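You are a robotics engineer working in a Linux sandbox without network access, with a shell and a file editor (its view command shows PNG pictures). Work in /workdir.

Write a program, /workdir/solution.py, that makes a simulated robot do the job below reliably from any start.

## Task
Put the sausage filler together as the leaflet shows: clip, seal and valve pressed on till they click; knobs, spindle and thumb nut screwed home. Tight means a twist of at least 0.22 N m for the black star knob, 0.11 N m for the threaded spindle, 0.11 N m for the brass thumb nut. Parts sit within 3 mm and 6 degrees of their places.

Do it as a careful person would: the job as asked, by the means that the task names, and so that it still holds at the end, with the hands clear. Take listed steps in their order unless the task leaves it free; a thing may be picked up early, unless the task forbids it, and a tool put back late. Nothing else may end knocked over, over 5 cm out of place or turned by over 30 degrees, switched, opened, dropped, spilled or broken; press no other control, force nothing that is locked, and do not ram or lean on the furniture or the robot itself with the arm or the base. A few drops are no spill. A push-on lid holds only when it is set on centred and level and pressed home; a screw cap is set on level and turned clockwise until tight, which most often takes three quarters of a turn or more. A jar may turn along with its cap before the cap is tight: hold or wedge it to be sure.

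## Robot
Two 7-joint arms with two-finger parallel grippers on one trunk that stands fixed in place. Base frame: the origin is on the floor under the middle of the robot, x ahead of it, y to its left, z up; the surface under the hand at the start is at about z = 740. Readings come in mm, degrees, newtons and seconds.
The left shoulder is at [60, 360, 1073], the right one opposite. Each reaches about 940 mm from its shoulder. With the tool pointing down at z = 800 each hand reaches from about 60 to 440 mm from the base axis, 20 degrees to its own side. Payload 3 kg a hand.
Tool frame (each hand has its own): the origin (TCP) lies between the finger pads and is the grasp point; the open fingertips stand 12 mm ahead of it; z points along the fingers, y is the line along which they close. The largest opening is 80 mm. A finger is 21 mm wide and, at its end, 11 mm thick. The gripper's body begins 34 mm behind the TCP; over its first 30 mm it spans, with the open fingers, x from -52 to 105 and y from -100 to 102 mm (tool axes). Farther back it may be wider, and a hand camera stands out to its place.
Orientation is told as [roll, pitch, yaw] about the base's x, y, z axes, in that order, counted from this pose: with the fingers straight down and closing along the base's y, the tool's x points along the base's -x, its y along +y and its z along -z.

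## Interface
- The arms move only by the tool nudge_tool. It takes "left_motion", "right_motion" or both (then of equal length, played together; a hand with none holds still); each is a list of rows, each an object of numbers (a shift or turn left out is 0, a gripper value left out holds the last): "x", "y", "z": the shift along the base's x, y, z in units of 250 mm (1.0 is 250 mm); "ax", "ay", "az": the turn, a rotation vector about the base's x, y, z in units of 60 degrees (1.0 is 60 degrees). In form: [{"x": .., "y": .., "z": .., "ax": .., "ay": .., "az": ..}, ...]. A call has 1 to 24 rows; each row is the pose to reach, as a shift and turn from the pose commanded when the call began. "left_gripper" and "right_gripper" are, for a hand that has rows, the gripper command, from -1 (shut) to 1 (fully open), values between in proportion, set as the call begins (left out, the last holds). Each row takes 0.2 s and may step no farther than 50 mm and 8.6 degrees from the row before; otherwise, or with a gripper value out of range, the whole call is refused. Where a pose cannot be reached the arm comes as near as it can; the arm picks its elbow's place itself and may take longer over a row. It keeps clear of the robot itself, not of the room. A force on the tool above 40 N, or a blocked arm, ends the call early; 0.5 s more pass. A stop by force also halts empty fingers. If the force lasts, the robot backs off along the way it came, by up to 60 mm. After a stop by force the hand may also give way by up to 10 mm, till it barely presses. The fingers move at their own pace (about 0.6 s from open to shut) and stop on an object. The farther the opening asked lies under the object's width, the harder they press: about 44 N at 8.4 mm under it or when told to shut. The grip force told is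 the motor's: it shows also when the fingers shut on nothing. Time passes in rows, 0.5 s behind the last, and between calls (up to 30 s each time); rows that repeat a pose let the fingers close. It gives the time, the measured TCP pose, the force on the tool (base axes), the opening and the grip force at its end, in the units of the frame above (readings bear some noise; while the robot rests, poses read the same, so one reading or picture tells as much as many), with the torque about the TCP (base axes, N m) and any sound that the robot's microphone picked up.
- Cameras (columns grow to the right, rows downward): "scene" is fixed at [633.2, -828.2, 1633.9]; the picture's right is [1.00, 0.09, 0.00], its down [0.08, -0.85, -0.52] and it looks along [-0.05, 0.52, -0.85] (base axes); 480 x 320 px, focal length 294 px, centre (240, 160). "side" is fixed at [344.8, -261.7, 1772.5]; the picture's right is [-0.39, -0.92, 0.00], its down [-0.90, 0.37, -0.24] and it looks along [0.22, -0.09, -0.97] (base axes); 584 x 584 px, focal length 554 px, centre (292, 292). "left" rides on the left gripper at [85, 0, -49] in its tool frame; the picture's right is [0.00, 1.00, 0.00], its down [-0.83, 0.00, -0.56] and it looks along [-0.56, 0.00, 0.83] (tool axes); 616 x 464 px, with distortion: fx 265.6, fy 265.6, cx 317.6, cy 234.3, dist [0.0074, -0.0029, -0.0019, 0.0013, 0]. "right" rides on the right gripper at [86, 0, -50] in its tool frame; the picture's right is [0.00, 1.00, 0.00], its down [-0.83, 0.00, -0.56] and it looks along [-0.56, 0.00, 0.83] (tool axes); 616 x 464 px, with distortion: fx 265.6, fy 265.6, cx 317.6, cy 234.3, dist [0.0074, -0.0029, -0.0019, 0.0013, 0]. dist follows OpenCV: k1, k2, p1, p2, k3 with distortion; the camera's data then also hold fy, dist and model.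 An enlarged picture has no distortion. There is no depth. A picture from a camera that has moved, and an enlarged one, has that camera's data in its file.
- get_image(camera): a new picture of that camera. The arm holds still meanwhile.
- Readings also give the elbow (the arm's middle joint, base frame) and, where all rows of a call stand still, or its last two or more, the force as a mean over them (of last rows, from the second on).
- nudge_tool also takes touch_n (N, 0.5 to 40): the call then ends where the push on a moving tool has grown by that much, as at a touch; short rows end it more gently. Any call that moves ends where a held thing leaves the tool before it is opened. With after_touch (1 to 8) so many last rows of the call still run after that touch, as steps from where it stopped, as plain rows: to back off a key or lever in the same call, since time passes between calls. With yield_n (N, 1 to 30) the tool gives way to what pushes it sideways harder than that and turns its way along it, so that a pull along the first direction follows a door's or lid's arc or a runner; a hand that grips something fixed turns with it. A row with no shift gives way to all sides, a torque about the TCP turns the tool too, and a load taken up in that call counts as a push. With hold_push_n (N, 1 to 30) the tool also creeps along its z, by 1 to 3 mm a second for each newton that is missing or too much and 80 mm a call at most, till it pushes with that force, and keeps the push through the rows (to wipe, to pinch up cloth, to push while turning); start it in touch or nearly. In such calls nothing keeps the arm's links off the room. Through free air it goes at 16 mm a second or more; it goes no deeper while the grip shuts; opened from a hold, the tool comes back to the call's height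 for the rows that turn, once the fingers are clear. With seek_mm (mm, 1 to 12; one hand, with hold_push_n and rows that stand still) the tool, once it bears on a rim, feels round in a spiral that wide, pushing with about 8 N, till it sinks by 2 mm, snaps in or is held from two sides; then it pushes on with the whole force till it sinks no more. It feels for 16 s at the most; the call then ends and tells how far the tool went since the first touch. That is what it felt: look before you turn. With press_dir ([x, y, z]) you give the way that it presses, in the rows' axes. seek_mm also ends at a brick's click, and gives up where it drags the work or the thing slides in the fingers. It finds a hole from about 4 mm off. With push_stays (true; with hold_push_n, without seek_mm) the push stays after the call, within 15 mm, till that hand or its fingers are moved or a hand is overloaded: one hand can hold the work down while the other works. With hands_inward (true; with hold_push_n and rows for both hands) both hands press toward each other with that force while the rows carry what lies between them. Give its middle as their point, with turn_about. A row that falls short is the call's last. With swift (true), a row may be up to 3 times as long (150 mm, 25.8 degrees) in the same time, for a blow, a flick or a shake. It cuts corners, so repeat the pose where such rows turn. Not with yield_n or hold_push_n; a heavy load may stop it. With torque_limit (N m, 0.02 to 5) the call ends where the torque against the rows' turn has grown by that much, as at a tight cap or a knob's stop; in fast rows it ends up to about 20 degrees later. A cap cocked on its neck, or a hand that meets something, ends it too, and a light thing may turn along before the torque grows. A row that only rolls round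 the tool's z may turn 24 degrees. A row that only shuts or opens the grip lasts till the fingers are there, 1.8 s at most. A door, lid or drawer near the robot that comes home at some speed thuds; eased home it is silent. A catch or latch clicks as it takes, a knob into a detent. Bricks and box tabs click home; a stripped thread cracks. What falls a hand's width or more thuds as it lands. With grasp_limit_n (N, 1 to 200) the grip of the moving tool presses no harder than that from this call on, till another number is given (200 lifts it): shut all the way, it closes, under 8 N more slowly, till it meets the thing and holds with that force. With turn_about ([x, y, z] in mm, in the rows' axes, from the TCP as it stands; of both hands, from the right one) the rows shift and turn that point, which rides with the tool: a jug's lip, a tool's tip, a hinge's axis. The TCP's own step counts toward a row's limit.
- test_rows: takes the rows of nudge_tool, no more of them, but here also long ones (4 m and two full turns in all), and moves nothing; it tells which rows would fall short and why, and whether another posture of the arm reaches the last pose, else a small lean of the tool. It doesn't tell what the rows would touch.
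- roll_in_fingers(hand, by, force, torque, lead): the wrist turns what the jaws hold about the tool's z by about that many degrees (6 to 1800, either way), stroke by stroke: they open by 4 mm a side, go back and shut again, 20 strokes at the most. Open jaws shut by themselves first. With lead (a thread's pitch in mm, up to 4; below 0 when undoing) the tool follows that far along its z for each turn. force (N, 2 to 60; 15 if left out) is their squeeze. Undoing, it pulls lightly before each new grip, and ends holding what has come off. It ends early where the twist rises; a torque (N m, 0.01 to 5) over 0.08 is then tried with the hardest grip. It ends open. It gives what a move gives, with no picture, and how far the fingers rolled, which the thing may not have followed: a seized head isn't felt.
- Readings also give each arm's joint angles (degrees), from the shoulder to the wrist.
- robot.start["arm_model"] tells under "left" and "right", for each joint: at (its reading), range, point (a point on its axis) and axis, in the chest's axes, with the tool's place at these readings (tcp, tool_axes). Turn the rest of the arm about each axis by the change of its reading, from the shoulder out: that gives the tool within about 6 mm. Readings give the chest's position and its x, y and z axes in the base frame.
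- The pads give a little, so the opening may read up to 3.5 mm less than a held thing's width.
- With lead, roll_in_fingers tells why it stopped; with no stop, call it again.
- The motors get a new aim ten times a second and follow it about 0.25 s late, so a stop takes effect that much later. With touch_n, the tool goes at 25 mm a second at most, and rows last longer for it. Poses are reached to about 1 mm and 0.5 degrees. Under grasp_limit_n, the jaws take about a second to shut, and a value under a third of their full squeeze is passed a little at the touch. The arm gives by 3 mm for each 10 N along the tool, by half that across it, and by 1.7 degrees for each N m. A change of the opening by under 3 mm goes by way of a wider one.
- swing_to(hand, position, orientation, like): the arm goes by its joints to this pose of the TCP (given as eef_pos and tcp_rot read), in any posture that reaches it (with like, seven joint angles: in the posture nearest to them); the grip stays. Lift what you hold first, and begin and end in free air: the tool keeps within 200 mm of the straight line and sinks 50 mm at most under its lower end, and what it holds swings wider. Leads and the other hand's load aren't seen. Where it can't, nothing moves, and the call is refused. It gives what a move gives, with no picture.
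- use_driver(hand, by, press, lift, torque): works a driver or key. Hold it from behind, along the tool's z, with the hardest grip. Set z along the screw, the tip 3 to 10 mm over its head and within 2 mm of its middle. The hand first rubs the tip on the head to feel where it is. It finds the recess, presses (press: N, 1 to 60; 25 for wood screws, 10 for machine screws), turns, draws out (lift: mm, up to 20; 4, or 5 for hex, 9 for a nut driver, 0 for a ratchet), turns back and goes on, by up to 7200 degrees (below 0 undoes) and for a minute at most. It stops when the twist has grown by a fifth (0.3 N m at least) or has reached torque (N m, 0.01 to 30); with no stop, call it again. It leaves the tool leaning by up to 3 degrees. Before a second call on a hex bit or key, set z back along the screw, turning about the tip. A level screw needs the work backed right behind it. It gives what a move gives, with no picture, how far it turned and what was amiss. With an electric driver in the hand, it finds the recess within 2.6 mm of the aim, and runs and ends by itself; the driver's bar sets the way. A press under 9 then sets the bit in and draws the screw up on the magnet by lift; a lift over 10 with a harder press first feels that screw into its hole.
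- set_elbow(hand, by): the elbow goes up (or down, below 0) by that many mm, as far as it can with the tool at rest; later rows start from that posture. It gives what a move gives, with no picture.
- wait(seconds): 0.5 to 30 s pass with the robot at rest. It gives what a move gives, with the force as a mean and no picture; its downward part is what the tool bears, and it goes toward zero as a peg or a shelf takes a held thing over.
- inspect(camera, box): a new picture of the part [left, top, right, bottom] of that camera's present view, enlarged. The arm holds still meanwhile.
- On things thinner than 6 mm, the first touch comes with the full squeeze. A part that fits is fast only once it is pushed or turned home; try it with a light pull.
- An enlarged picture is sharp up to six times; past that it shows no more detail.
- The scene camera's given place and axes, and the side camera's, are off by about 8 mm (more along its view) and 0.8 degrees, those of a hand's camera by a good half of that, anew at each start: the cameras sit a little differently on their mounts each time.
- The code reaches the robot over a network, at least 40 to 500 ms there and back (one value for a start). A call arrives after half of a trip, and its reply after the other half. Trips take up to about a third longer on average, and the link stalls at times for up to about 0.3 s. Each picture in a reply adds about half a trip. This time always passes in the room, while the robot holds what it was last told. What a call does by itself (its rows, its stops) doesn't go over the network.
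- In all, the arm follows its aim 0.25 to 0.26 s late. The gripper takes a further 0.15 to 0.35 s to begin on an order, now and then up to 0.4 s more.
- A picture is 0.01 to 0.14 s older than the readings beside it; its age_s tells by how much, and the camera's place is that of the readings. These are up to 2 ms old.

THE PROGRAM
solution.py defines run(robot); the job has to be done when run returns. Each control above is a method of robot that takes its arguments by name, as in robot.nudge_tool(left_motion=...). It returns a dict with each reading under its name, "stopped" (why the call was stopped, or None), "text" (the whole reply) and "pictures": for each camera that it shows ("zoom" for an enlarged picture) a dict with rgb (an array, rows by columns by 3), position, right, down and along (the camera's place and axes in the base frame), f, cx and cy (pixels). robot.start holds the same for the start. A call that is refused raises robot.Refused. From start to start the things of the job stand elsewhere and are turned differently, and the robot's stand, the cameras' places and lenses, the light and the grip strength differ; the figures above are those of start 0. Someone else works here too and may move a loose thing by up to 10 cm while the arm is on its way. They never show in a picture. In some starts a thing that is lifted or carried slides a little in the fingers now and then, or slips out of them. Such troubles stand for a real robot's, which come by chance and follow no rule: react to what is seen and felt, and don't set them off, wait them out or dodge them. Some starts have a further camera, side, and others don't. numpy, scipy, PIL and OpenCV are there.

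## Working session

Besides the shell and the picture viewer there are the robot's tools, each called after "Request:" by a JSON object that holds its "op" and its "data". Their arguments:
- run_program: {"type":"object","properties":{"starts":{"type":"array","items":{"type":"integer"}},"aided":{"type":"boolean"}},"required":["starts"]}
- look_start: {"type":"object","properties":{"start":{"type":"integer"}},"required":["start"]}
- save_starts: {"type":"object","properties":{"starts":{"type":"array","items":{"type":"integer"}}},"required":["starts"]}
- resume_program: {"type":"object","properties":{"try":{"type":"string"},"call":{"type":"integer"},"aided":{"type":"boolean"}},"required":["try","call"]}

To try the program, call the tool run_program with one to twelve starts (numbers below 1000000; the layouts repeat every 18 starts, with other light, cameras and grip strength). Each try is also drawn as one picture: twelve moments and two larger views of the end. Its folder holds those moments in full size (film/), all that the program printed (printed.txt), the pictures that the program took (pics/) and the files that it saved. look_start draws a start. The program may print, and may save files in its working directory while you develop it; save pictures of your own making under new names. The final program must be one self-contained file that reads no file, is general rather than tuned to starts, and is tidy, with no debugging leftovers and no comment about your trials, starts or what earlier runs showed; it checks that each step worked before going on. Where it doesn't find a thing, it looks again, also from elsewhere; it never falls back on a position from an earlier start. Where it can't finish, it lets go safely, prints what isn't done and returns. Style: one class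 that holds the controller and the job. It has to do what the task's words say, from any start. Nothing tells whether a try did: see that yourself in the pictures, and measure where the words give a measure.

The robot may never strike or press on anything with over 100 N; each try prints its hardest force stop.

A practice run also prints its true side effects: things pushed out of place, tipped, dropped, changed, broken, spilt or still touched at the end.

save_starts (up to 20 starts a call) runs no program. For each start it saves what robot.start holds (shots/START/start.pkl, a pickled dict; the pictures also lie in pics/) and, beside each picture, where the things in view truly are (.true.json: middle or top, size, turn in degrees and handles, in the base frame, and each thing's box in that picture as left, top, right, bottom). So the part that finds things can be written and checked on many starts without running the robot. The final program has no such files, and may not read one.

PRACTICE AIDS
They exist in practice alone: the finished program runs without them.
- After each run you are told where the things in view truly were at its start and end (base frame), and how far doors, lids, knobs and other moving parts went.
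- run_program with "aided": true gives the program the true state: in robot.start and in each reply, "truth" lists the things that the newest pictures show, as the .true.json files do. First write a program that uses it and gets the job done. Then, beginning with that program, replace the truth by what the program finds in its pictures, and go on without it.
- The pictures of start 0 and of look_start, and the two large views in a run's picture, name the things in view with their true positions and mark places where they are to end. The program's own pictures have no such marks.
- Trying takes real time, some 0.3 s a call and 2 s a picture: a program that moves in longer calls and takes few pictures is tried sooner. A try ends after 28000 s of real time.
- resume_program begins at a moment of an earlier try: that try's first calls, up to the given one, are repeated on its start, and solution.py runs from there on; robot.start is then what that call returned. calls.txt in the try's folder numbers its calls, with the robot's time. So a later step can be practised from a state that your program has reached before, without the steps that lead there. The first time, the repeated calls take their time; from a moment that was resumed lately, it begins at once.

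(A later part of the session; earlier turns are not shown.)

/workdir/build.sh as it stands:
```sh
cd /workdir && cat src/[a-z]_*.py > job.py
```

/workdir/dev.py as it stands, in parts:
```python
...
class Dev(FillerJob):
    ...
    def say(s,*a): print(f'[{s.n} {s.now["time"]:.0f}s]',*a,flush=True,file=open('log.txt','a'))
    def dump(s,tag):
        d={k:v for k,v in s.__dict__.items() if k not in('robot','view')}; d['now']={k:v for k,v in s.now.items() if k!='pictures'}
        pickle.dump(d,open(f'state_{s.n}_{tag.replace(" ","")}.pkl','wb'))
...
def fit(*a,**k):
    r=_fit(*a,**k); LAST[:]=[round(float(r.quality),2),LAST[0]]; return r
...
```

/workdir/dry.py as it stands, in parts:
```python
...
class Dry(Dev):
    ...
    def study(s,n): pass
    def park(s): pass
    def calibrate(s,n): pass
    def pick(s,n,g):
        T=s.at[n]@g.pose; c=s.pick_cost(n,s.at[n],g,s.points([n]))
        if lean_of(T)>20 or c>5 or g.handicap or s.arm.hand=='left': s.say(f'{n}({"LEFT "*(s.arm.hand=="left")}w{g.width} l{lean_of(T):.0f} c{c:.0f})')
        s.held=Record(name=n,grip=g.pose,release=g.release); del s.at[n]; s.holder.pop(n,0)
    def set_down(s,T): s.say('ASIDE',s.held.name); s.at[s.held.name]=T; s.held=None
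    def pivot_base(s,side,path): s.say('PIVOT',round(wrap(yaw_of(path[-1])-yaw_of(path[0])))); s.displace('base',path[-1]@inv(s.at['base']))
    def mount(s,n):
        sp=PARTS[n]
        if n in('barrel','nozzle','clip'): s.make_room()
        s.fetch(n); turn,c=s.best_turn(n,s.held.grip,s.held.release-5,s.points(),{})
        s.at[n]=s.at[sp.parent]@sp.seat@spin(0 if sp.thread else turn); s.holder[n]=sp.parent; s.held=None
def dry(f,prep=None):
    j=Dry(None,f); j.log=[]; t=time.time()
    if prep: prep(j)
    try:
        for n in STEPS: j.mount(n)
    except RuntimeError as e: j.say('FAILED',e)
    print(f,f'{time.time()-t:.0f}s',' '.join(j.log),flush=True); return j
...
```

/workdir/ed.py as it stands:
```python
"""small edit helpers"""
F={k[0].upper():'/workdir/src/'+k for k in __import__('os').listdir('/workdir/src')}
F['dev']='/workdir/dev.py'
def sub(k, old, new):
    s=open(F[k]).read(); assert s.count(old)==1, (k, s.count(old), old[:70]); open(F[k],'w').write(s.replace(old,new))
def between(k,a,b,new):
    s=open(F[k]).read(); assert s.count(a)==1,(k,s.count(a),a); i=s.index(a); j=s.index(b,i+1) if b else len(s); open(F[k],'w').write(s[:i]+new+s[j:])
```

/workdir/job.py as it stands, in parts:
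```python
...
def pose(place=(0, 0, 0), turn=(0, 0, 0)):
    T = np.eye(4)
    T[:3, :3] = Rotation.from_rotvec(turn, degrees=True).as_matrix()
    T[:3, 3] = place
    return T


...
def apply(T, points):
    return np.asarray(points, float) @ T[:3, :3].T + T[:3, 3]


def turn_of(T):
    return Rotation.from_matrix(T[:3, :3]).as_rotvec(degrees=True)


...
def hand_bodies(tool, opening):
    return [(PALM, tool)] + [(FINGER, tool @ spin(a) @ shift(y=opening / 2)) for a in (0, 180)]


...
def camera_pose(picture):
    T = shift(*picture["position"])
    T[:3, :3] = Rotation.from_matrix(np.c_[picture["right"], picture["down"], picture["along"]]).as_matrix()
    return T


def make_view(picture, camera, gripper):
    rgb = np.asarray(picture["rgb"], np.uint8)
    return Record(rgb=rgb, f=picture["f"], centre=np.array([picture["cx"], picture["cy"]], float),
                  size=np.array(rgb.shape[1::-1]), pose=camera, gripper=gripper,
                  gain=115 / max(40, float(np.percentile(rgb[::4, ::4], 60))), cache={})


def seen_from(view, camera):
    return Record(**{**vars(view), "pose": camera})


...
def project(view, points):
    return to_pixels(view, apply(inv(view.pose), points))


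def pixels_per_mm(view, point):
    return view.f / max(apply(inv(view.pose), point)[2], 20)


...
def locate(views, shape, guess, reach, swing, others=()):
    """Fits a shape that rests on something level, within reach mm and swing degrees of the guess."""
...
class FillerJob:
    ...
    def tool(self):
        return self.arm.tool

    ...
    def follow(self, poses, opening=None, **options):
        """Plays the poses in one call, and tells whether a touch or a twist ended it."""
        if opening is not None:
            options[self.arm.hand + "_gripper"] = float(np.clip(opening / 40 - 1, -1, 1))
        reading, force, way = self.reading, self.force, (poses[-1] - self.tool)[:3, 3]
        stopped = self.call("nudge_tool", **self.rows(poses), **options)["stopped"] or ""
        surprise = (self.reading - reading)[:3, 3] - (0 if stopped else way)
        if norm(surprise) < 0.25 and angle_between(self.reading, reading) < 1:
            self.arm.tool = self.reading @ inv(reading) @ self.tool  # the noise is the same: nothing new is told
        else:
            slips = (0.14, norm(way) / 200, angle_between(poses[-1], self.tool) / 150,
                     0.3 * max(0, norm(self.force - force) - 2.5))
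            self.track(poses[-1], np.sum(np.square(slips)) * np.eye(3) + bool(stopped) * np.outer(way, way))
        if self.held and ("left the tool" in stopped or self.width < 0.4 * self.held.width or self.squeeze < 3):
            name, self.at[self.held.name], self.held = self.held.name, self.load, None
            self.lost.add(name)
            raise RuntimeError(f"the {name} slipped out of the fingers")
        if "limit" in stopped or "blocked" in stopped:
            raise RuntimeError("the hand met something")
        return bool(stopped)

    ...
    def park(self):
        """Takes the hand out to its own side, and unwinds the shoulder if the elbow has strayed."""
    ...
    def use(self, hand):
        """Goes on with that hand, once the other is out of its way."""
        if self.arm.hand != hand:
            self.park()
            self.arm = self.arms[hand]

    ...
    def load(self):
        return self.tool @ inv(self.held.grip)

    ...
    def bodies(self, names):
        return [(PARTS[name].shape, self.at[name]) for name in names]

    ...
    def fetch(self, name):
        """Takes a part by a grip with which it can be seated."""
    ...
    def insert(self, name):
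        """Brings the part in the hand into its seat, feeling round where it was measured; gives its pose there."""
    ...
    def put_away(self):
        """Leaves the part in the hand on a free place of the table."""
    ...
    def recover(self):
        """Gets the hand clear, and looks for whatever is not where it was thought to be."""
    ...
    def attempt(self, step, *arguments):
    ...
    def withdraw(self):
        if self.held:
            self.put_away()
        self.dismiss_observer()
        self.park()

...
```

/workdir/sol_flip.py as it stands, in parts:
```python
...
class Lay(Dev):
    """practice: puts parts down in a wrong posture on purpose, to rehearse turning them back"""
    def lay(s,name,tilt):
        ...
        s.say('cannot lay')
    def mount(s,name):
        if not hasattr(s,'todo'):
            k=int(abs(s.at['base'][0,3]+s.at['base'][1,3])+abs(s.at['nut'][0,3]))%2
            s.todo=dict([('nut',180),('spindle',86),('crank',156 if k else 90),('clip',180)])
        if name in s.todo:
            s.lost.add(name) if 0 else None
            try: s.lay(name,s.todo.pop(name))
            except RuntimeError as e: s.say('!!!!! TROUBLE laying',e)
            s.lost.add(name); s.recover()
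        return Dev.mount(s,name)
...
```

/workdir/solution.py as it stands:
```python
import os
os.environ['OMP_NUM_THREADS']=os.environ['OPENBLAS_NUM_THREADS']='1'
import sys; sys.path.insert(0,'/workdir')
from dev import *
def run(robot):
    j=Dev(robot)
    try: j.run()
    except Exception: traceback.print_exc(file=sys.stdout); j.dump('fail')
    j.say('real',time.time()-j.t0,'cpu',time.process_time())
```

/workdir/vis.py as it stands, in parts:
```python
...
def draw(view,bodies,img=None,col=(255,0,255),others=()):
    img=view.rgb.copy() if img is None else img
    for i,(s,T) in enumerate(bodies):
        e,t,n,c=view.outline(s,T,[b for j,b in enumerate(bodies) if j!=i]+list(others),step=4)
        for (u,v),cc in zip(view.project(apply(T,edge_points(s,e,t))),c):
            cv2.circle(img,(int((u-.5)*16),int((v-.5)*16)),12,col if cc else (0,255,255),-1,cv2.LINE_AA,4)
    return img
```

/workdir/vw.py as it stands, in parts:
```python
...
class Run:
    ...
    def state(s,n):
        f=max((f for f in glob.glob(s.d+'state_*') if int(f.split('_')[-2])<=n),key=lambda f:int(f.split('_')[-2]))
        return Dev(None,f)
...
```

```bash
cd /workdir && python - <<'E'
import sys,re; sys.path.insert(0,'/workdir')
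from ed import *
sub('G','''        if self.held and ("left the tool" in stopped or self.width < 0.4 * self.held.width or self.squeeze < 3):
''','''        empty = "left the tool" in stopped or ("limit" in stopped and self.squeeze < 3)
        if self.held and (empty or self.width < 0.4 * self.held.width):
''')
s=open('sol_flip.py').read()
i=s.index("    def mount(s,name):")
s=s[:i]+'''    def park(s):
        Dev.park(s); s.say('parked',s.arm.hand,s.tool[:3,3],s.now[s.arm.hand+'_joint angles'],s.now[s.arm.hand+'_elbow'])
    def rehearse(s,name):
        if name not in s.laid:
            s.laid.add(name)
            try: s.lay(name,180)
            except RuntimeError as e: s.say('!!!!! TROUBLE laying',e)
            s.lost.add(name); s.recover()
        if s.held: s.put_away()
        s.use('right'); s.fetch(name); s.put_away()
def run(robot):
    j=Lay(robot); j.laid=set()
    try:
        j.arm=j.arms['left']; j.attempt(j.use,'right'); j.attempt(j.survey)
        for name in ('nut','clip'): j.attempt(j.rehearse,name)
        j.withdraw()
    except Exception: traceback.print_exc(file=sys.stdout); j.dump('fail')
    j.say('real',time.time()-j.t0,'cpu',time.process_time())
'''
open('sol_flip2.py','w').write(s)
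E
sh build.sh; cp sol_flip2.py solution.py
```

```text
(no output)
```

Request:
{"op": "run_program", "data": {"starts": [1024,1028], "aided": true}}

```text
start 1024: the program ran to its end; ended at 379 s after 139 calls; force stops 0; side effects: none; picture: runs/046_start1024/film.png
truly, at the start (base frame, mm): green filler base middle [822.0, -309.0, 819.0], turned 21.0 degrees; filled steel barrel middle [837.0, -61.0, 790.0], turned 104.0 degrees; white nozzle middle [584.0, -214.0, 754.0], turned 99.0 degrees; white piston middle [683.0, 147.0, 760.0], turned 90.0 degrees; green bridge bar middle [666.0, -409.0, 747.0], turned -90.0 degrees; crank middle [549.0, -542.0, 762.0], turned -80.0 degrees; red nozzle clip middle [775.0, -179.0, 764.0], turned 24.0 degrees; orange seal ring middle [644.0, 27.0, 744.0], turned 145.0 degrees; blue air valve middle [843.0, -476.0, 781.0], turned -61.0 degrees; black star knob middle [599.0, -385.0, 753.0], turned -147.0 degrees; black star knob middle [573.0, -455.0, 753.0], turned 19.0 degrees; threaded spindle middle [888.0, -450.0, 803.0], turned -61.0 degrees; brass thumb nut middle [667.0, -117.0, 751.0], turned -154.0 degrees; black crown knob middle [698.0, 315.0, 753.0], turned -90.0 degrees; three-armed crown middle [603.0, 285.0, 749.0], turned -90.0 degrees; steel skewer middle [578.0, 405.0, 823.0], turned -90.0 degrees
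truly, at the end (base frame, mm): green filler base middle [822.0, -309.0, 819.0], turned 21.0 degrees; filled steel barrel middle [837.0, -61.0, 790.0], turned 104.0 degrees; white nozzle middle [584.0, -214.0, 754.0], turned 99.0 degrees; white piston middle [683.0, 147.0, 760.0], turned 90.0 degrees; green bridge bar middle [666.0, -409.0, 747.0], turned -90.0 degrees; crank middle [549.0, -542.0, 762.0], turned -80.0 degrees; red nozzle clip middle [775.0, -179.0, 764.0], turned 24.0 degrees; orange seal ring middle [644.0, 27.0, 744.0], turned 145.0 degrees; blue air valve middle [843.0, -476.0, 781.0], turned -61.0 degrees; black star knob middle [599.0, -385.0, 753.0], turned -147.0 degrees; black star knob middle [573.0, -455.0, 753.0], turned 19.0 degrees; threaded spindle middle [888.0, -450.0, 803.0], turned -61.0 degrees; brass thumb nut middle [667.0, -117.0, 751.0], turned -154.0 degrees; blue dripping dish middle [190.0, -673.0, 754.0], turned -180.0 degrees; rotisserie middle [40.0, -838.0, 807.0], turned -180.0 degrees; spit fork middle [29.0, -713.0, 753.0], turned -180.0 degrees
Trying again, since there is no room to seat the nut.
Trying again, since there is no room to seat the nut.
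Trying again, since there is no room to seat the nut.
Trying again, since there is no room to seat the nut.
Trying again, since there is no room to seat the nut.
Trying again, since there is no room to seat the nut.
Trying again, since there is no room to seat the nut.
Trying again, since there is no room to seat the nut.
Trying again, since there is no room to seat the nut.
Traceback (most recent call last):
  File "solution.py", line 52, in run
    for name in ('nut','clip'): j.attempt(j.rehearse,name)
                                ~~~~~~~~~^^^^^^^^^^^^^^^^^
  File "/workdir/dev.py", line 102, in attempt
    return FillerJob.attempt(s,logged,*a)
           ~~~~~~~~~~~~~~~~~^^^^^^^^^^^^^
  File "/workdir/job.py", line 2237, in attempt
    return step(*arguments)
  File "/workdir/dev.py", line 97, in logged
    try: return step(*a)
                ~~~~^^^^
  File "solution.py", line 47, in rehearse
    s.use('right'); s.fetch(name); s.put_away()
                    ~~~~~~~^^^^^^
  File "/workdir/job.py", line 1992, in fetch
    raise RuntimeError(f"there is no room to seat the {name}")
RuntimeError: there is no room to seat the nut

start 1028: the program ran to its end; ended at 200 s after 77 calls; force stops 0; side effects: none; picture: runs/046_start1028/film.png
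truly, at the start (base frame, mm): green filler base middle [768.0, -214.0, 819.0], turned 6.0 degrees; filled steel barrel middle [547.0, 134.0, 790.0], turned 124.0 degrees; white nozzle middle [509.0, -75.0, 754.0], turned 60.0 degrees; white piston middle [788.0, 48.0, 760.0], turned 144.0 degrees; green bridge bar middle [615.0, -445.0, 747.0], turned -104.0 degrees; crank middle [512.0, -293.0, 762.0], turned -104.0 degrees; red nozzle clip middle [600.0, -208.0, 764.0], turned -31.0 degrees; orange seal ring middle [618.0, -38.0, 744.0], turned -31.0 degrees; blue air valve middle [816.0, -390.0, 781.0], turned -100.0 degrees; black star knob middle [641.0, -592.0, 753.0], turned 145.0 degrees; black star knob middle [709.0, -394.0, 753.0], turned 158.0 degrees; threaded spindle middle [867.0, -399.0, 803.0], turned -100.0 degrees; brass thumb nut middle [810.0, -496.0, 751.0], turned -141.0 degrees; three-armed crown middle [553.0, 285.0, 749.0], turned -90.0 degrees; black crown knob middle [648.0, 315.0, 753.0], turned -90.0 degrees; steel skewer middle [528.0, 405.0, 823.0], turned -90.0 degrees
truly, at the end (base frame, mm): green filler base middle [768.0, -214.0, 819.0], turned 6.0 degrees; filled steel barrel middle [547.0, 134.0, 790.0], turned 124.0 degrees; white nozzle middle [509.0, -75.0, 754.0], turned 60.0 degrees; white piston middle [788.0, 48.0, 760.0], turned 144.0 degrees; green bridge bar middle [615.0, -445.0, 747.0], turned -104.0 degrees; crank middle [512.0, -293.0, 762.0], turned -104.0 degrees; red nozzle clip middle [600.0, -208.0, 764.0], turned -31.0 degrees; orange seal ring middle [618.0, -38.0, 744.0], turned -31.0 degrees; blue air valve middle [816.0, -390.0, 781.0], turned -100.0 degrees; black star knob middle [641.0,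 -592.0, 753.0], turned 145.0 degrees; black star knob middle [709.0, -394.0, 753.0], turned 158.0 degrees; threaded spindle middle [867.0, -399.0, 803.0], turned -100.0 degrees; brass thumb nut middle [844.0, -453.0, 751.0], turned -143.0 degrees; blue dripping dish middle [140.0, -673.0, 754.0], turned -180.0 degrees; rotisserie middle [-10.0, -838.0, 807.0], turned -180.0 degrees
Trying again, since there is no room to seat the nut.
Trying again, since there is no room to seat the nut.
Trying again, since there is no room to seat the nut.
Trying again, since there is no room to seat the nut.
Trying again, since there is no room to seat the nut.
Trying again, since there is no room to seat the nut.
Trying again, since there is no room to seat the nut.
Trying again, since there is no room to seat the nut.
Trying again, since there is no room to seat the nut.
Traceback (most recent call last):
  File "solution.py", line 52, in run
    for name in ('nut','clip'): j.attempt(j.rehearse,name)
                                ~~~~~~~~~^^^^^^^^^^^^^^^^^
  File "/workdir/dev.py", line 102, in attempt
    return FillerJob.attempt(s,logged,*a)
           ~~~~~~~~~~~~~~~~~^^^^^^^^^^^^^
  File "/workdir/job.py", line 2237, in attempt
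    return step(*arguments)
  File "/workdir/dev.py", line 97, in logged
    try: return step(*a)
                ~~~~^^^^
  File "solution.py", line 47, in rehearse
    s.use('right'); s.fetch(name); s.put_away()
                    ~~~~~~~^^^^^^
  File "/workdir/job.py", line 1992, in fetch
    raise RuntimeError(f"there is no room to seat the {name}")
RuntimeError: there is no room to seat the nut
```

```bash
cd /workdir && for r in 1024 1028; do grep -vE "^\[[0-9]+ [0-9]+s\]     [a-z]" runs/046_start$r/log.txt | sed -E 's/\[ +/[/g; s/ +/ /g' | cut -c1-150 | awk '{k=$0; sub(/^\[[0-9]+ [0-9]+s\] /,"",k); if (!(substr(k,1,22) in seen)) print; seen[substr(k,1,22)]=1}' | head -24; done
```

```text
[2 7s] parked left [249.6 701. 1132.5] [-19.1, -37.7, -34.6, 138.4, -20.8, 75.2, -11.4] [-87.0, 360.4, 1364.5]
[26 65s] calibrated [85.7 -0.6 -52.2] table 740.0 0.9 err [0.4 0.6 -0. ] yaw -0.0 tilt 0.0/0
[29 104s] knob? [599.3 -383.7] True [0.43, 1.0]
[33 112s] knob? [573.8 -456.3] True [0.65, 1.0]
[33 112s] ===== lay nut 180
[35 129s] parked right [249.6 -699.7 1130.5] [-41.1, -32.0, -16.6, 139.6, -9.5, 71.5, -21.8] [-28.8, -312.9, 1383.4]
[37 129s] pick nut left w24.1 twist 53 lean 0
[51 157s] calibrated [86.9 8.7 -71.1] table 740.0 0.63 err [0.3 -1. -0. ] yaw 0.0 tilt 0.0/0
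[57 167s] !!!!! TROUBLE laying not in sight where it was: knob 1, bridge
[61 184s] parked left [250.8 701.3 1132.7] [-35.4, -32.3, -21.5, 138.7, -11.9, 72.3, -19.4] [-45.7, 325.8, 1377.7]
[61 184s] SEARCH bridge
[79 222s] #1 examine bridge [665.8 -408.9 740. ] q0.39 err [-0.2 0.1 0. ] yaw 0.1 tilt 0.0/0 [666.3 -409.3 745.8] True
[79 222s] SEARCH knob 1
[90 274s] knob? [598.7 -385. ] True [0.44, 1.0]
[102 298s] #2 examine knob 1 [599.1 -385.2 740. ] q0.99 err [0.1 -0.2 0. ] yaw 0.2 tilt 0.0/0 [599.5 -385.4 756.2] True
[102 298s] SEARCH nut
[120 341s] #3 examine nut [667.3 -116.9 740. ] q0.91 err [0.3 0.1 0. ] yaw 0.0 tilt 0.0/0 [666.2 -117.2 754.3] True
[120 341s] !!!!! TROUBLE there is no room to seat the nut
[125 362s] parked right [249.3 -698.9 1131.7] [-34.5, -33.1, -22.0, 139.2, -12.7, 72.4, -18.4] [-45.1, -326.2, 1377.6]
[127 365s] parked right [249.7 -699.7 1132.8] [-34.5, -33.1, -22.2, 139.0, -12.3, 72.6, -18.8] [-45.1, -326.2, 1377.6]
[129 367s] parked right [249.8 -699.6 1132.9] [-34.5, -33.1, -22.2, 139.0, -12.3, 72.6, -18.8] [-45.1, -326.2, 1377.6]
[133 371s] parked right [250.6 -699.4 1133.1] [-34.4, -32.9, -22.2, 138.9, -12.2, 72.6, -18.7] [-44.1, -323.7, 1381.5]
[135 374s] parked right [250.5 -699.4 1133.3] [-34.4, -32.9, -22.2, 138.9, -12.2, 72.6, -18.7] [-44.1, -323.7, 1381.5]
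[137 376s] parked right [250. -699.6 1133.3] [-34.4, -32.9, -22.3, 138.8, -12.2, 72.6, -18.8] [-44.1, -323.7, 1381.5]
[2 7s] parked left [252.2 696.7 1134.3] [-5.5, -44.8, -43.3, 137.7, -29.6, 79.7, -2.7] [-122.8, 398.1, 1339.0]
[26 60s] calibrated [90.4 -6. -52. ] table 740.0 0.88 err [0.2 -0.1 0. ] yaw -0.7 tilt 0.0/0
[30 100s] knob? [707.9 -397.1] True [0.46, 1.0]
[34 107s] knob? [637.3 -595.5] True [0.6, 1.0]
[34 107s] ===== lay nut 180
[34 107s] pick nut right w24.1 twist 41 lean 0
[39 125s] #1 measure nut [808.4 -499.8 740. ] q0.07 err [-35.6 -46.8 -0. ] yaw 0.0 tilt 0.0/0 
[39 125s] !!!!! TROUBLE laying the nut is not where it was
[40 128s] SEARCH nut
[58 159s] #2 examine nut [844.2 -453.3 740. ] q0.68 err [0.2 -0.3 0. ] yaw 0.0 tilt 0.0/0 [845.6 -453.6 754.3] True
[58 159s] !!!!! TROUBLE there is no room to seat the nut
[63 186s] parked right [250.6 -700.4 1134.5] [-33.3, -33.1, -23.1, 138.8, -12.9, 72.6, -18.2] [-48.7, -327.2, 1379.1]
[65 188s] parked right [251.5 -699.5 1134.3] [-33.3, -33.2, -22.9, 138.9, -12.8, 72.6, -18.2] [-48.7, -327.2, 1379.1]
[67 190s] parked right [251.1 -699.8 1134.2] [-33.4, -33.1, -23.0, 138.8, -12.9, 72.6, -18.3] [-48.7, -327.2, 1379.1]
[77 200s] real 202.5710165500641 cpu 88.877015732
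```

```bash
cd /workdir && cat src/d_vision.py; grep -n "def align_camera" -B1 -A28 src/e_finding.py; grep -h "calibrated" runs/0[34]*/log.txt | awk 'NR>0' | grep -vE "^\[(2[0-9]|3[0-9]) " | sed -E 's/\[ +/[/g; s/ +/ /g' | cut -c1-100 | tail -40
```

```text
# --------------------------------------------------------------------------------------------- vision
# A body is a pair of a shape and its pose.  A view is a picture with its camera and the gripper's bodies.

def camera_pose(picture):
    T = shift(*picture["position"])
    T[:3, :3] = Rotation.from_matrix(np.c_[picture["right"], picture["down"], picture["along"]]).as_matrix()
    return T


def make_view(picture, camera, gripper):
    rgb = np.asarray(picture["rgb"], np.uint8)
    return Record(rgb=rgb, f=picture["f"], centre=np.array([picture["cx"], picture["cy"]], float),
                  size=np.array(rgb.shape[1::-1]), pose=camera, gripper=gripper,
                  gain=115 / max(40, float(np.percentile(rgb[::4, ::4], 60))), cache={})


def seen_from(view, camera):
    return Record(**{**vars(view), "pose": camera})


def to_pixels(view, seen):
    return seen[..., :2] / seen[..., 2:].clip(1e-3) * view.f + view.centre


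def project(view, points):
    return to_pixels(view, apply(inv(view.pose), points))


def pixels_per_mm(view, point):
    return view.f / max(apply(inv(view.pose), point)[2], 20)


def smoothed(view, blur):
    if blur not in view.cache:
        view.cache[blur] = cv2.GaussianBlur(view.rgb.astype(np.float32) * view.gain, (0, 0), blur)
    return view.cache[blur]


def sample(image, pixels, border=cv2.BORDER_REPLICATE):
    pixels = (pixels - 0.5).astype(np.float32)
    return cv2.remap(image, pixels[..., 0], pixels[..., 1], cv2.INTER_LINEAR, borderMode=border)


def front_faces(view, shape, T):
    """A body's vertices as the camera sees them, and which of its faces look toward it."""
    M = inv(view.pose) @ T
    return apply(M, shape.vertices), shape.normals @ (-M[:3, 3] @ M[:3, :3]) > shape.levels


def silhouette(view, bodies, grow=0):
    mask = np.zeros(view.rgb.shape[:2], np.uint8)
    for shape, T in bodies:
        seen, front = front_faces(view, shape, T)
        faces = shape.faces[front & (seen[shape.faces, 2].min(1) > 2)]
        for corners in (to_pixels(view, seen[faces]).clip(-9000, 9000) - 0.5).round().astype(np.int32):
            cv2.fillConvexPoly(mask, corners, 1)
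    return cv2.dilate(mask, disc(grow)) > 0


def disc(radius):
    return cv2.getStructuringElement(cv2.MORPH_ELLIPSE, (2 * int(radius) + 1,) * 2)


def hidden(view, points, bodies):
    """Which points, given in the camera's frame, lie behind one of the bodies."""
    pixels, covered = to_pixels(view, points), np.zeros(len(points), bool)
    if not len(points):
        return covered
    for shape, T in bodies:
        seen, front = front_faces(view, shape, T)
        faces = shape.faces[front & (seen[shape.faces, 2].min(1) > 2)]
        corners = to_pixels(view, seen)[faces]
        low, high = corners.min(1), corners.max(1)
        near = (high > pixels.min(0)).all(1) & (low < pixels.max(0)).all(1)
        faces, corners, low, high = faces[near], corners[near], low[near], high[near]
        u, v = pixels[:, :1], pixels[:, 1:]
        i, k = np.nonzero((u > low[:, 0]) & (u < high[:, 0]) & (v > low[:, 1]) & (v < high[:, 1]))
        spokes = corners[k] - pixels[i, None]
        a, b = spokes[:, [1, 2, 0]], spokes[:, [2, 0, 1]]
        shares = a[..., 0] * b[..., 1] - a[..., 1] * b[..., 0]
        shares /= shares.sum(1, keepdims=True) + 1e-9
        nearer = (shares / seen[faces[k], 2]).sum(1) * (points[i, 2] - 0.5) > 1
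        covered[i[(shares.min(1) > 0) & nearer]] = True
    return covered


def outline(view, bodies, others=(), step=5.0):
    """Points on the bodies' visible edges, their normals in the picture, and which are on a contour."""
    ends, contours = [], []
    for shape, T in bodies:
        seen, front = front_faces(view, shape, T)
        left, right = front[shape.sides].T
        drawn = ((left != right) | (shape.sharp & left)) & (seen[shape.edges, 2].min(1) > 10)
        ends.append(seen[shape.edges[drawn]])
        contours.append((left != right)[drawn])
    ends, contours = np.concatenate(ends), np.concatenate(contours)
    along = np.diff(to_pixels(view, ends), axis=1)[:, 0]
    lengths = norm(along, axis=1).clip(1e-6)
    run = np.cumsum(lengths.clip(max=1500))
    marks = np.arange(step / 2, run[-1] if len(run) else 0, step)
    k = np.searchsorted(run, marks)
    share = ((run[k] - marks) / lengths[k].clip(max=1500))[:, None]
    points = ends[k, 0] * share + ends[k, 1] * (1 - share)
    pixels = to_pixels(view, points)
    shown = (pixels > 4).all(1) & (pixels < view.size - 4).all(1)
    shown[shown] = ~hidden(view, points[shown], [*bodies, *others, *view.gripper])
    k = k[shown]
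    return apply(view.pose, points[shown]), along[k, ::-1] * (1, -1) / lengths[k, None], contours[k]


def nearest_edges(view, pixels, normals, reach):
    """How far along each normal the likeliest edge of the picture lies, and how strong it is."""
    steps = np.arange(-reach - 2, reach + 2.1)
    image = smoothed(view, 1.5 if reach > 8 else 1.0 if view.f > 400 else 0.6)
    profile = sample(image, pixels[:, None] + normals[:, None] * steps[:, None])
    slope = norm(profile[:, 2:] - profile[:, :-2], axis=2) / 2
    before, here, after = slope[:, :-2], slope[:, 1:-1], slope[:, 2:]
    peak = (here >= before) & (here > after)
    at = np.arange(len(pixels)), (np.sqrt(here) * peak * np.exp(-0.7 * (steps[2:-2] / reach) ** 2)).argmax(1)
    fine = 0.5 * (before[at] - after[at]) / np.minimum(before[at] - 2 * here[at] + after[at], -1e-6)
    return steps[2:-2][at[1]] + fine * peak[at], here[at] * peak[at]


def fit(views, bodies, frame, slack, reaches, others=(), camera_slack=(1e-4,) * 6):
    """Moves the bodies as one until their edges lie on those of the pictures.

    slack tells how far they are likely to be off, along and about the axes of frame.  Each of the reaches
    is one round that looks for edges within that many mm.  Gives the motion, the camera's correction, the
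    share of the contour that each view bears out, on average, and how many of its points were in sight.
    """
    stiffness = 1 / np.r_[np.maximum(slack, 1e-4), camera_slack, [0.25] * 3 * len(views)] ** 2
    x = np.zeros(len(stiffness))
    for reach in reaches:
        motion = frame @ pose(x[:3], x[3:6]) @ inv(frame)
        moved = [(shape, motion @ T) for shape, T in bodies]
        pivot = (motion @ frame)[:3, 3]
        system, pull, found = np.diag(stiffness), -stiffness * x, []
        for i, given in enumerate(views):
            own = np.arange(12 + 3 * i, 15 + 3 * i)
            view = seen_from(given, given.pose @ pose(x[6:9] + x[own], x[9:12]))
            points, normals, contour = outline(view, moved, others, 5.0 if view.f > 400 else 3.0)
            if len(points) < 5:
                continue
            seen = apply(inv(view.pose), points)
            scale = view.f / np.median(seen[:, 2])
            window = int(np.clip(reach * scale, 2, 40))
            offsets, strength = nearest_edges(view, to_pixels(view, seen), normals, window)
            a = np.c_[normals, -(normals * seen[:, :2]).sum(1) / seen[:, 2]] * view.f / seen[:, 2:]
            b = a @ view.pose[:3, :3].T
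            rates = np.c_[b @ frame[:3, :3], np.radians(np.cross(points - pivot, b)) @ frame[:3, :3],
                          -a, -np.radians(np.cross(seen, a)), -a]
            weights = np.minimum(strength / 8, 1) ** 2 / (1 + (offsets / max(window / 3, 0.8)) ** 2) ** 2
            weights *= np.where(contour, 1, 0.4) / max(1.5, 0.6 * scale) ** 2
            used = np.r_[:12, own]
            system[np.ix_(used, used)] += rates.T @ (rates * weights[:, None])
            pull[used] += rates.T @ (weights * offsets)
            found.append(((abs(offsets) < max(1.2, 0.7 * scale)) & (strength > 2.5))[contour])
        x += np.linalg.solve(system, pull)
    says = [min(len(hits), 40) for hits in found]
    quality = sum(say * hits.mean() for say, hits in zip(says, found) if say) / max(sum(says), 12)
    return Record(motion=frame @ pose(x[:3], x[3:6]) @ inv(frame), camera=pose(x[6:9], x[9:12]),
                  quality=quality, count=sum(map(len, found)))


def edge_maps(view, tolerance):
    """For eight directions, how clearly the picture has an edge across it within tolerance pixels."""
    key = "edges", tolerance
    if key not in view.cache:
        image = smoothed(view, 1.2 if view.f > 400 else 0.7)
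        across, down = (cv2.Sobel(image, cv2.CV_32F, *order, scale=1 / 8) for order in ((1, 0), (0, 1)))
        xx, xy, yy = ((p * q).sum(2) for p, q in ((across, across), (across, down), (down, down)))
        slopes = [np.sqrt(abs(xx * c * c + 2 * xy * c * s + yy * s * s))
                  for c, s in zip(np.cos(np.arange(8) * np.pi / 8), np.sin(np.arange(8) * np.pi / 8))]
        clear = [(slopes[k] - 1.5 * slopes[k - 4]).clip(0) for k in range(8)]
        view.cache[key] = np.stack([cv2.dilate((255 * c / (c + 6)).astype(np.uint8), disc(tolerance)) for c in clear])
    return view.cache[key]


def search(views, shape, poses, shifts, tolerance, others=()):
    """The pose, out of all poses with all shifts, whose edges the pictures bear out best, and its score."""
    best, best_score = poses[0], -np.inf
    for T in poses:
        scores = np.zeros(len(shifts))
        middle = apply(T, shape.cloud.mean(0))
        for view in views:
            scale = pixels_per_mm(view, middle)
            step = max(2.5, 3 * scale)
            points, normals, contour = outline(view, [(shape, T)], others, step)
            way = np.round(np.arctan2(normals[:, 1], normals[:, 0]) * 8 / np.pi).astype(int) % 8
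            pixels = to_pixels(view, apply(inv(view.pose), points) + (shifts @ view.pose[:3, :3])[:, None])
            u, v = np.moveaxis(pixels.clip(0, view.size - 1).astype(int), -1, 0)
            clear = edge_maps(view, int(np.clip(round(tolerance * scale), 1, 9)))[way, v, u]
            scores += (clear / 255 - 0.33) @ np.where(contour, 1, 0.5) * step / scale
        if scores.max() > best_score:
            best, best_score = shift(*shifts[scores.argmax()]) @ T, scores.max()
    return best, best_score


def refit(views, shape, expected, poses, shifts, frame, slack, others, lead=0.12):
    """Fits a shape where it is expected, unless one of the poses with a shift fits better by that lead."""
    def fitted(T):
        found = fit(views, [(shape, T)], frame, slack, (4, 3, 2, 1.2, 1, 1), others)
        return Record(pose=found.motion @ T, quality=found.quality)

    near = fitted(expected)
    if near.quality > 1 - 1.7 * lead:
        return near
    far = fitted(search(views, shape, poses, shifts, 1.5, others)[0])
    return far if far.quality > near.quality + lead else near
219-
220:def align_camera(views, shape, guess):
221-    """The camera's correction and the pose of a thing that stands on the table, from views all round it."""
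222-    middle, rates, shifts, yaws = apply(guess, shape.cloud.mean(0)), [np.eye(5) / 15], [np.zeros(5)], []
223-    for view in views:
224-        seen = locate([view], shape, guess, 30, 5).pose
225-        ray = middle - view.pose[:3, 3]
226-        rates.append(np.c_[np.eye(2), np.c_[-np.eye(2), ray[:2] / ray[2]] @ view.pose[:3, :3]] / 2)
227-        shifts.append((seen - guess)[:2, 3] / 2)
228-        yaws.append(yaw_of(seen @ inv(guess)))
229-    rates, shifts, weights = np.vstack(rates), np.concatenate(shifts), 1
230-    for _ in range(6):
231-        x = np.linalg.lstsq((rates.T * weights).T, shifts * weights, rcond=None)[0]
232-        weights = 1 / np.sqrt(1 + (rates @ x - shifts) ** 2)
233-    T, camera = shift(*x[:2]) @ about(guess[:3, 3], np.median(yaws)) @ guess, shift(*x[2:])
234-    for reaches in ((10, 8, 6, 5, 4), (4, 3, 2, 1.5, 1.5)):
235-        moved = [seen_from(view, view.pose @ camera) for view in views]
236-        found = fit(moved, [(shape, T)], shift(*T[:3, 3]), (8, 8, 0, 0, 0, 3), reaches, (), (4, 4, 8, 0.5, 0.5, 0.5))
237-        T, camera = found.motion @ T, camera @ found.camera
238-    return Record(pose=T, camera=camera, quality=found.quality)
[61 137s] calibrated [88.4 -0.3 -60.1] table 740.0 0.71 err [1. -1.3 -0. ] yaw -0.0 tilt 0.0/0
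[129 316s] calibrated [91.2 -1. -52.9] table 740.0 0.89 err [0.1 -0.1 -0. ] yaw -0.1 tilt 0.0/0
[467 999s] calibrated [89.8 0.8 -56.4] table 740.0 0.77 err [0.9 0.7 0. ] yaw 1.0 tilt 0.0/0
[93 239s] calibrated [91.1 -0.4 -61.1] table 740.0 0.92 err [0.4 -0.1 -0. ] yaw -0.3 tilt 0.0/0
[154 380s] calibrated [90.6 -1.6 -61.1] table 740.0 0.92 err [-0.4 -0.8 -0. ] yaw 0.0 tilt 0.0/0
[217 525s] calibrated [91.1 -0.2 -61.6] table 740.0 0.91 err [-0.4 -0.6 0. ] yaw -0.6 tilt 0.0/0
[278 664s] calibrated [91.1 -1. -61.6] table 740.0 0.92 err [-0.2 -0.3 0. ] yaw -0.0 tilt 0.0/0
[341 810s] calibrated [90.9 -0.6 -61.7] table 740.0 0.91 err [-0.1 -0.5 -0. ] yaw -0.5 tilt 0.0/0
[404 953s] calibrated [90.9 -0.4 -61.2] table 740.0 0.92 err [0.2 -0.8 -0. ] yaw -0.4 tilt 0.0/0
[467 1093s] calibrated [90.6 -1.1 -61.3] table 740.0 0.92 err [0.1 -0.8 -0. ] yaw -0.2 tilt 0.0/0
[138 267s] calibrated [85.3 -8.8 -51.5] table 740.0 0.84 err [1.5 0.3 -2.1] yaw 0.0 tilt 89.7/90
[229 440s] calibrated [84.6 -2.8 -50.2] table 740.0 0.89 err [0.4 0. 0. ] yaw 0.4 tilt 0.0/0
[325 607s] calibrated [89.2 2.2 -61.6] table 740.0 0.8 err [-0.8 0.1 -0. ] yaw -0.4 tilt 0.0/0
[237 433s] calibrated [93.4 -1.8 -52.4] table 740.0 0.8 err [0.4 -0.6 0. ] yaw -0.5 tilt 0.0/0
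[216 413s] calibrated [84. -1.8 -54. ] table 740.0 0.94 err [-0.1 -0.5 -0. ] yaw 0.5 tilt 0.0/0
[196 368s] calibrated [93. 0.6 -64.7] table 740.0 0.89 err [-0.1 0.3 -0. ] yaw -0.6 tilt 0.0/0
[147 273s] calibrated [82.8 -0.8 -47.3] table 740.0 0.94 err [0.5 -0.3 -0. ] yaw -0.1 tilt 0.0/0
[146 326s] calibrated [80.1 0.5 -45.8] table 740.0 0.92 err [-0. -0.5 -0. ] yaw -0.4 tilt 0.0/0
[47 134s] calibrated [97.1 3.3 -56.3] table 740.0 0.87 err [-0.3 0.6 0. ] yaw -0.1 tilt 0.0/0
[63 173s] calibrated [89.5 2.5 -61.3] table 740.0 0.64 err [1.3 -0.8 -0. ] yaw 0.7 tilt 0.0/0
[220 422s] calibrated [88.3 1.6 -53.5] table 740.0 0.79 err [1.5 -0.9 0. ] yaw 0.8 tilt 0.0/0
[612 1296s] calibrated [82.8 0.3 -55. ] table 740.0 0.95 err [-0.1 0.2 0.8] yaw 0.0 tilt 89.9/90
[288 579s] calibrated [86.8 -7.1 -52.5] table 740.0 0.93 err [-0.1 0.6 -0. ] yaw 0.9 tilt 0.0/0
[627 1406s] calibrated [83.3 -12.4 -50.5] table 740.0 0.69 
[51 157s] calibrated [86.9 8.7 -71.1] table 740.0 0.63 err [0.3 -1. -0. ] yaw 0.0 tilt 0.0/0
```

```bash
cd /workdir && cat vw.py; grep left runs/046_start1024/views.txt | cut -c1-40; ls runs/046_start1024/*.pkl | head -3; ls runs/046_start1024/pics | head -5; for r in runs/03[4-9]* runs/04[0-5]*; do n=$(grep -c "calibrated" $r/log.txt); [ $n -gt 1 ] && echo -n "$r:$(ls $r/pics 2>/dev/null | wc -l) "; done
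```

```text
"""views of a run, by call number"""
from dev import *
import json,sys,glob
from PIL import Image
class Run:
    def __init__(s,d):
        s.d=d=glob.glob('runs/'+d+'*')[0]+'/'
        s.V={int(l.split()[0]):l.split()[1:] for l in open(d+'views.txt')}
        s.P=dict(zip(s.V,sorted(glob.glob(d+'pics/*_zoom.png'),key=lambda f:int(f.split('/')[-1].split('_')[0]))))
    def state(s,n):
        f=max((f for f in glob.glob(s.d+'state_*') if int(f.split('_')[-2])<=n),key=lambda f:int(f.split('_')[-2]))
        return Dev(None,f)
    def view(s,n,width=80):
        j=json.load(open(s.P[n][:-3]+'json')); j['rgb']=np.array(Image.open(s.P[n]).convert('RGB'))
        T=np.eye(4); T[:3]=np.array(s.V[n][1:],float).reshape(3,4); tool=T@inv(s.state(n).arms[s.V[n][0]].mount)
        return make_view(j,T,[(PALM, tool)] + [(FINGER, tool @ spin(a) @ shift(y=width/2)) for a in (0, 180)])
41 left -0.66579 0.61499 0.42251 573.348
43 left 0.62016 0.64822 0.44184 568.0507
46 left 0.78542 -0.61085 -0.0999 711.018
49 left -0.54808 -0.82627 -0.12996 687.3
51 left -0.54819 -0.59867 -0.58402 732.4
54 left 0.39902 0.77975 0.48246 591.5145
55 left 0.39902 0.77975 0.48246 591.5145
56 left 0.39902 0.77975 0.48246 591.5145
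57 left 0.39902 0.77975 0.48246 591.5145
runs/046_start1024/state_120_trouble.pkl
runs/046_start1024/state_121_trouble.pkl
runs/046_start1024/state_125_trouble.pkl
000_left.json
000_left.png
000_right.json
000_right.png
000_scene.json
runs/034_start33:0 runs/034_start41:0 runs/035_start39:0 runs/036_start20:0 runs/036_start22:0 runs/036_start36:0 runs/037_start20:0 runs/037_start22:0 runs/037_start39:0 runs/038_start39:0 runs/042_start1017:410 runs/042_start1018:412 runs/044_start20:746 runs/044_start24:268 runs/045_start1033:348 grep: runs/041_start1008/log.txt: No such file or directory
bash: [: -gt: unary operator expected
grep: runs/041_start1009/log.txt: No such file or directory
bash: [: -gt: unary operator expected
grep: runs/041_start1010/log.txt: No such file or directory
bash: [: -gt: unary operator expected
grep: runs/041_start1011/log.txt: No such file or directory
bash: [: -gt: unary operator expected
```

```bash
cd /workdir && cat > q3.py <<'E'
from vw import *
r=Run('046_start1024'); j=r.state(33) if 0 else Dev(None,'runs/046_start1024/state_120_trouble.pkl')
bad=j.arms['left'].mount
import json
p=json.load(open('runs/046_start1024/pics/000_left.json'))
def raw(n):
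    jj=json.load(open(r.P[n][:-3]+'json')); jj['rgb']=np.array(Image.open(r.P[n]).convert('RGB'))
    T=np.eye(4); T[:3]=np.array(r.V[n][1:],float).reshape(3,4); return jj,T
jj,T=raw(41); nominal=np.eye(4); 
# nominal mount: camera pose told with the picture, relative to tool
rot=Rotation.from_matrix(np.c_[(0,1,0),(-0.83,0,-0.56),(-0.56,0,0.83)]).as_matrix()
nominal[:3,:3]=rot; nominal[:3,3]=CAMERA
def view(n):
    jj,T=raw(n); U=camera_pose(jj)
    if n>51:
        tool=T@inv(bad); T=U.copy(); T[:3,3]=(tool@nominal)[:3,3]
    tool=T@inv(nominal)
    return make_view(jj,T,hand_bodies(tool,80 if n<52 else 42))
zoom=[view(n) for n in (41,43,46,49,51)]; wide=[view(54)]
for tag,views in (('zoom',zoom),('wide',wide),('both',zoom+wide)):
    cam=np.eye(4)
    for reaches in ((12,10,8,6,5),(5,4,3,2),(3,2,1.5,1.5)):
        f=fit([seen_from(v,v.pose@cam) for v in views],j.bodies(j.at),j.at['nut'],(0,)*6,reaches,(),(4,4,8,.5,.5,.5)); cam=cam@f.camera
        print(tag,(nominal@cam)[:3,3],turn_of(cam),round(f.quality,2),f.count)
ims=[cv2.resize(draw(seen_from(v,v.pose@cam),j.bodies(j.at),[]),(616,464)) for v in zoom+wide]
cv2.imwrite('m.png',np.vstack([np.hstack(ims[:3]),np.hstack(ims[3:])])[...,::-1])
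E
python q3.py
```

```text
zoom [ 78.8  -8.9 -63.1] [2.5 1.9 0.6] 0.43 518
zoom [ 76.3 -10.6 -62.5] [2.9 2.2 0.7] 0.53 513
zoom [ 76.  -10.8 -62.2] [3.  2.3 0.7] 0.55 511
wide [ 88.   -1.4 -52.7] [-0.1  0.4 -0.2] 0.41 1178
wide [ 88.5  -1.4 -52.7] [-0.1  0.4 -0.1] 0.51 1172
wide [ 88.9  -0.9 -52.6] [-0.2  0.4 -0.1] 0.51 1177
both [ 86.2  -4.  -55.8] [0.4 0.9 0. ] 0.37 1645
both [ 85.8  -4.7 -57.2] [0.6 1.1 0.1] 0.45 1644
both [ 85.8  -4.3 -57.5] [0.6 1.  0.1] 0.45 1637
```

View /workdir/m.png

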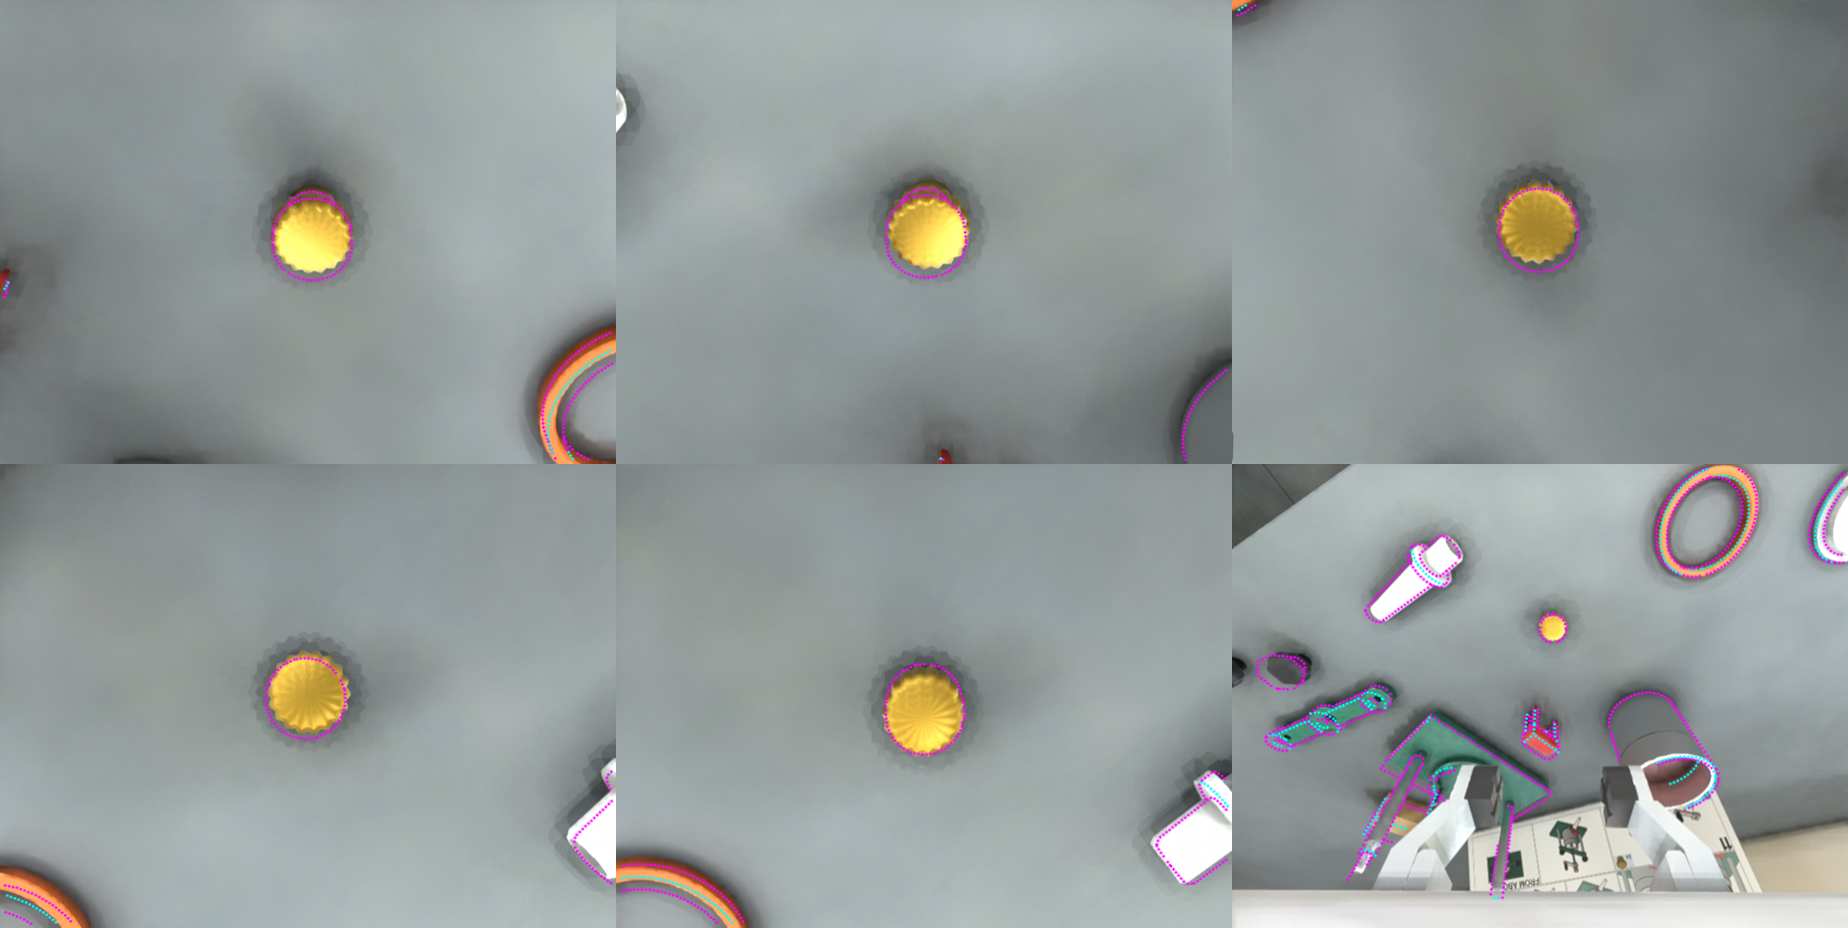

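```bash
cd /workdir && cat >> q3.py <<'E'
print('nut',j.at['nut'][:3,3])
for n,v in zip((41,43,46,49,51),zoom):
    jj,T=raw(n); U=camera_pose(jj)
    f=locate([v],SHAPES['nut'],j.at['nut'],20,0)
    d=project(v,apply(f.pose,(0,0,17)))-project(v,apply(j.at['nut'],(0,0,17)))
    print(n,'cam',T[:3,3],'told-ours',(U-T)[:3,3],turn_of(inv(T)@U),'seen',(f.pose-j.at['nut'])[:2,3],'pix mm',d/pixels_per_mm(v,j.at['nut'][:3,3]),round(f.quality,2),'dist',round(gap(T,j.at['nut'])))
E
python q3.py | tail -6; awk '$1>=36 && $1<=54' runs/046_start1024/track.txt
```

```text
nut [ 667.3 -116.9  740. ]
41 cam [ 573.3 -200.9  988.9] told-ours [-1.  -2.7  1.1] [-0.   0.2 -0.1] seen [-0.4 -2.5] pix mm [-1.7 -1.8] 0.63 dist 279
43 cam [568.1 -39.5 989.5] told-ours [-0.8 -1.6  0.8] [-0.1  0.2  0. ] seen [-2.5  2.4] pix mm [ 0.4 -3.2] 0.7 dist 279
46 cam [ 711.   -63.  1012.2] told-ours [-0.  -2.1  2.3] [-0.1  0.1 -0.1] seen [2.5 2.7] pix mm [ 0.3 -3.8] 0.6 dist 281
49 cam [ 687.4 -131.3 1019.8] told-ours [ 0.7 -1.2  1.3] [-0.1  0.1 -0.2] seen [ 2.2 -2.2] pix mm [ 0.6 -3.2] 0.69 dist 281
51 cam [ 732.4 -151.9  973. ] told-ours [ 0.4 -2.6  0. ] [ 0.   0.1 -0.2] seen [-4.6  2.5] pix mm [0.3 5.7] 0.67 dist 244
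38 left 2.92 -1.39 1.5 839.23 10.25 52.9 1.44 0
39 left -1.9 0.3 -1.6 67.58 1.2 0.4 1.46 0
40 left 0.2 2.1 -0.5 193.31 0.12 2.86 0.83 0
42 left -0.03 -0.02 0.3 51.55 80.07 1.11 1.07 0
44 left -0.79 -0.86 0.32 43.37 92.68 1.35 0.89 0
45 left 0.41 -0.36 1.1 9.49 0.12 0.07 0.9 0
47 left 0.05 0.18 -1.48 7.74 0.0 0.06 0.59 0
48 left 0.29 -0.39 -0.28 36.87 85.05 1.13 0.45 0
50 left -0.57 1.74 0.77 14.74 35.0 0.24 0.77 0
52 left -2.0 -0.94 -0.34 20.19 178.12 4.32 0.6 0
53 left 0.79 -0.77 0.86 2.06 7.41 0.07 1.15 0
```

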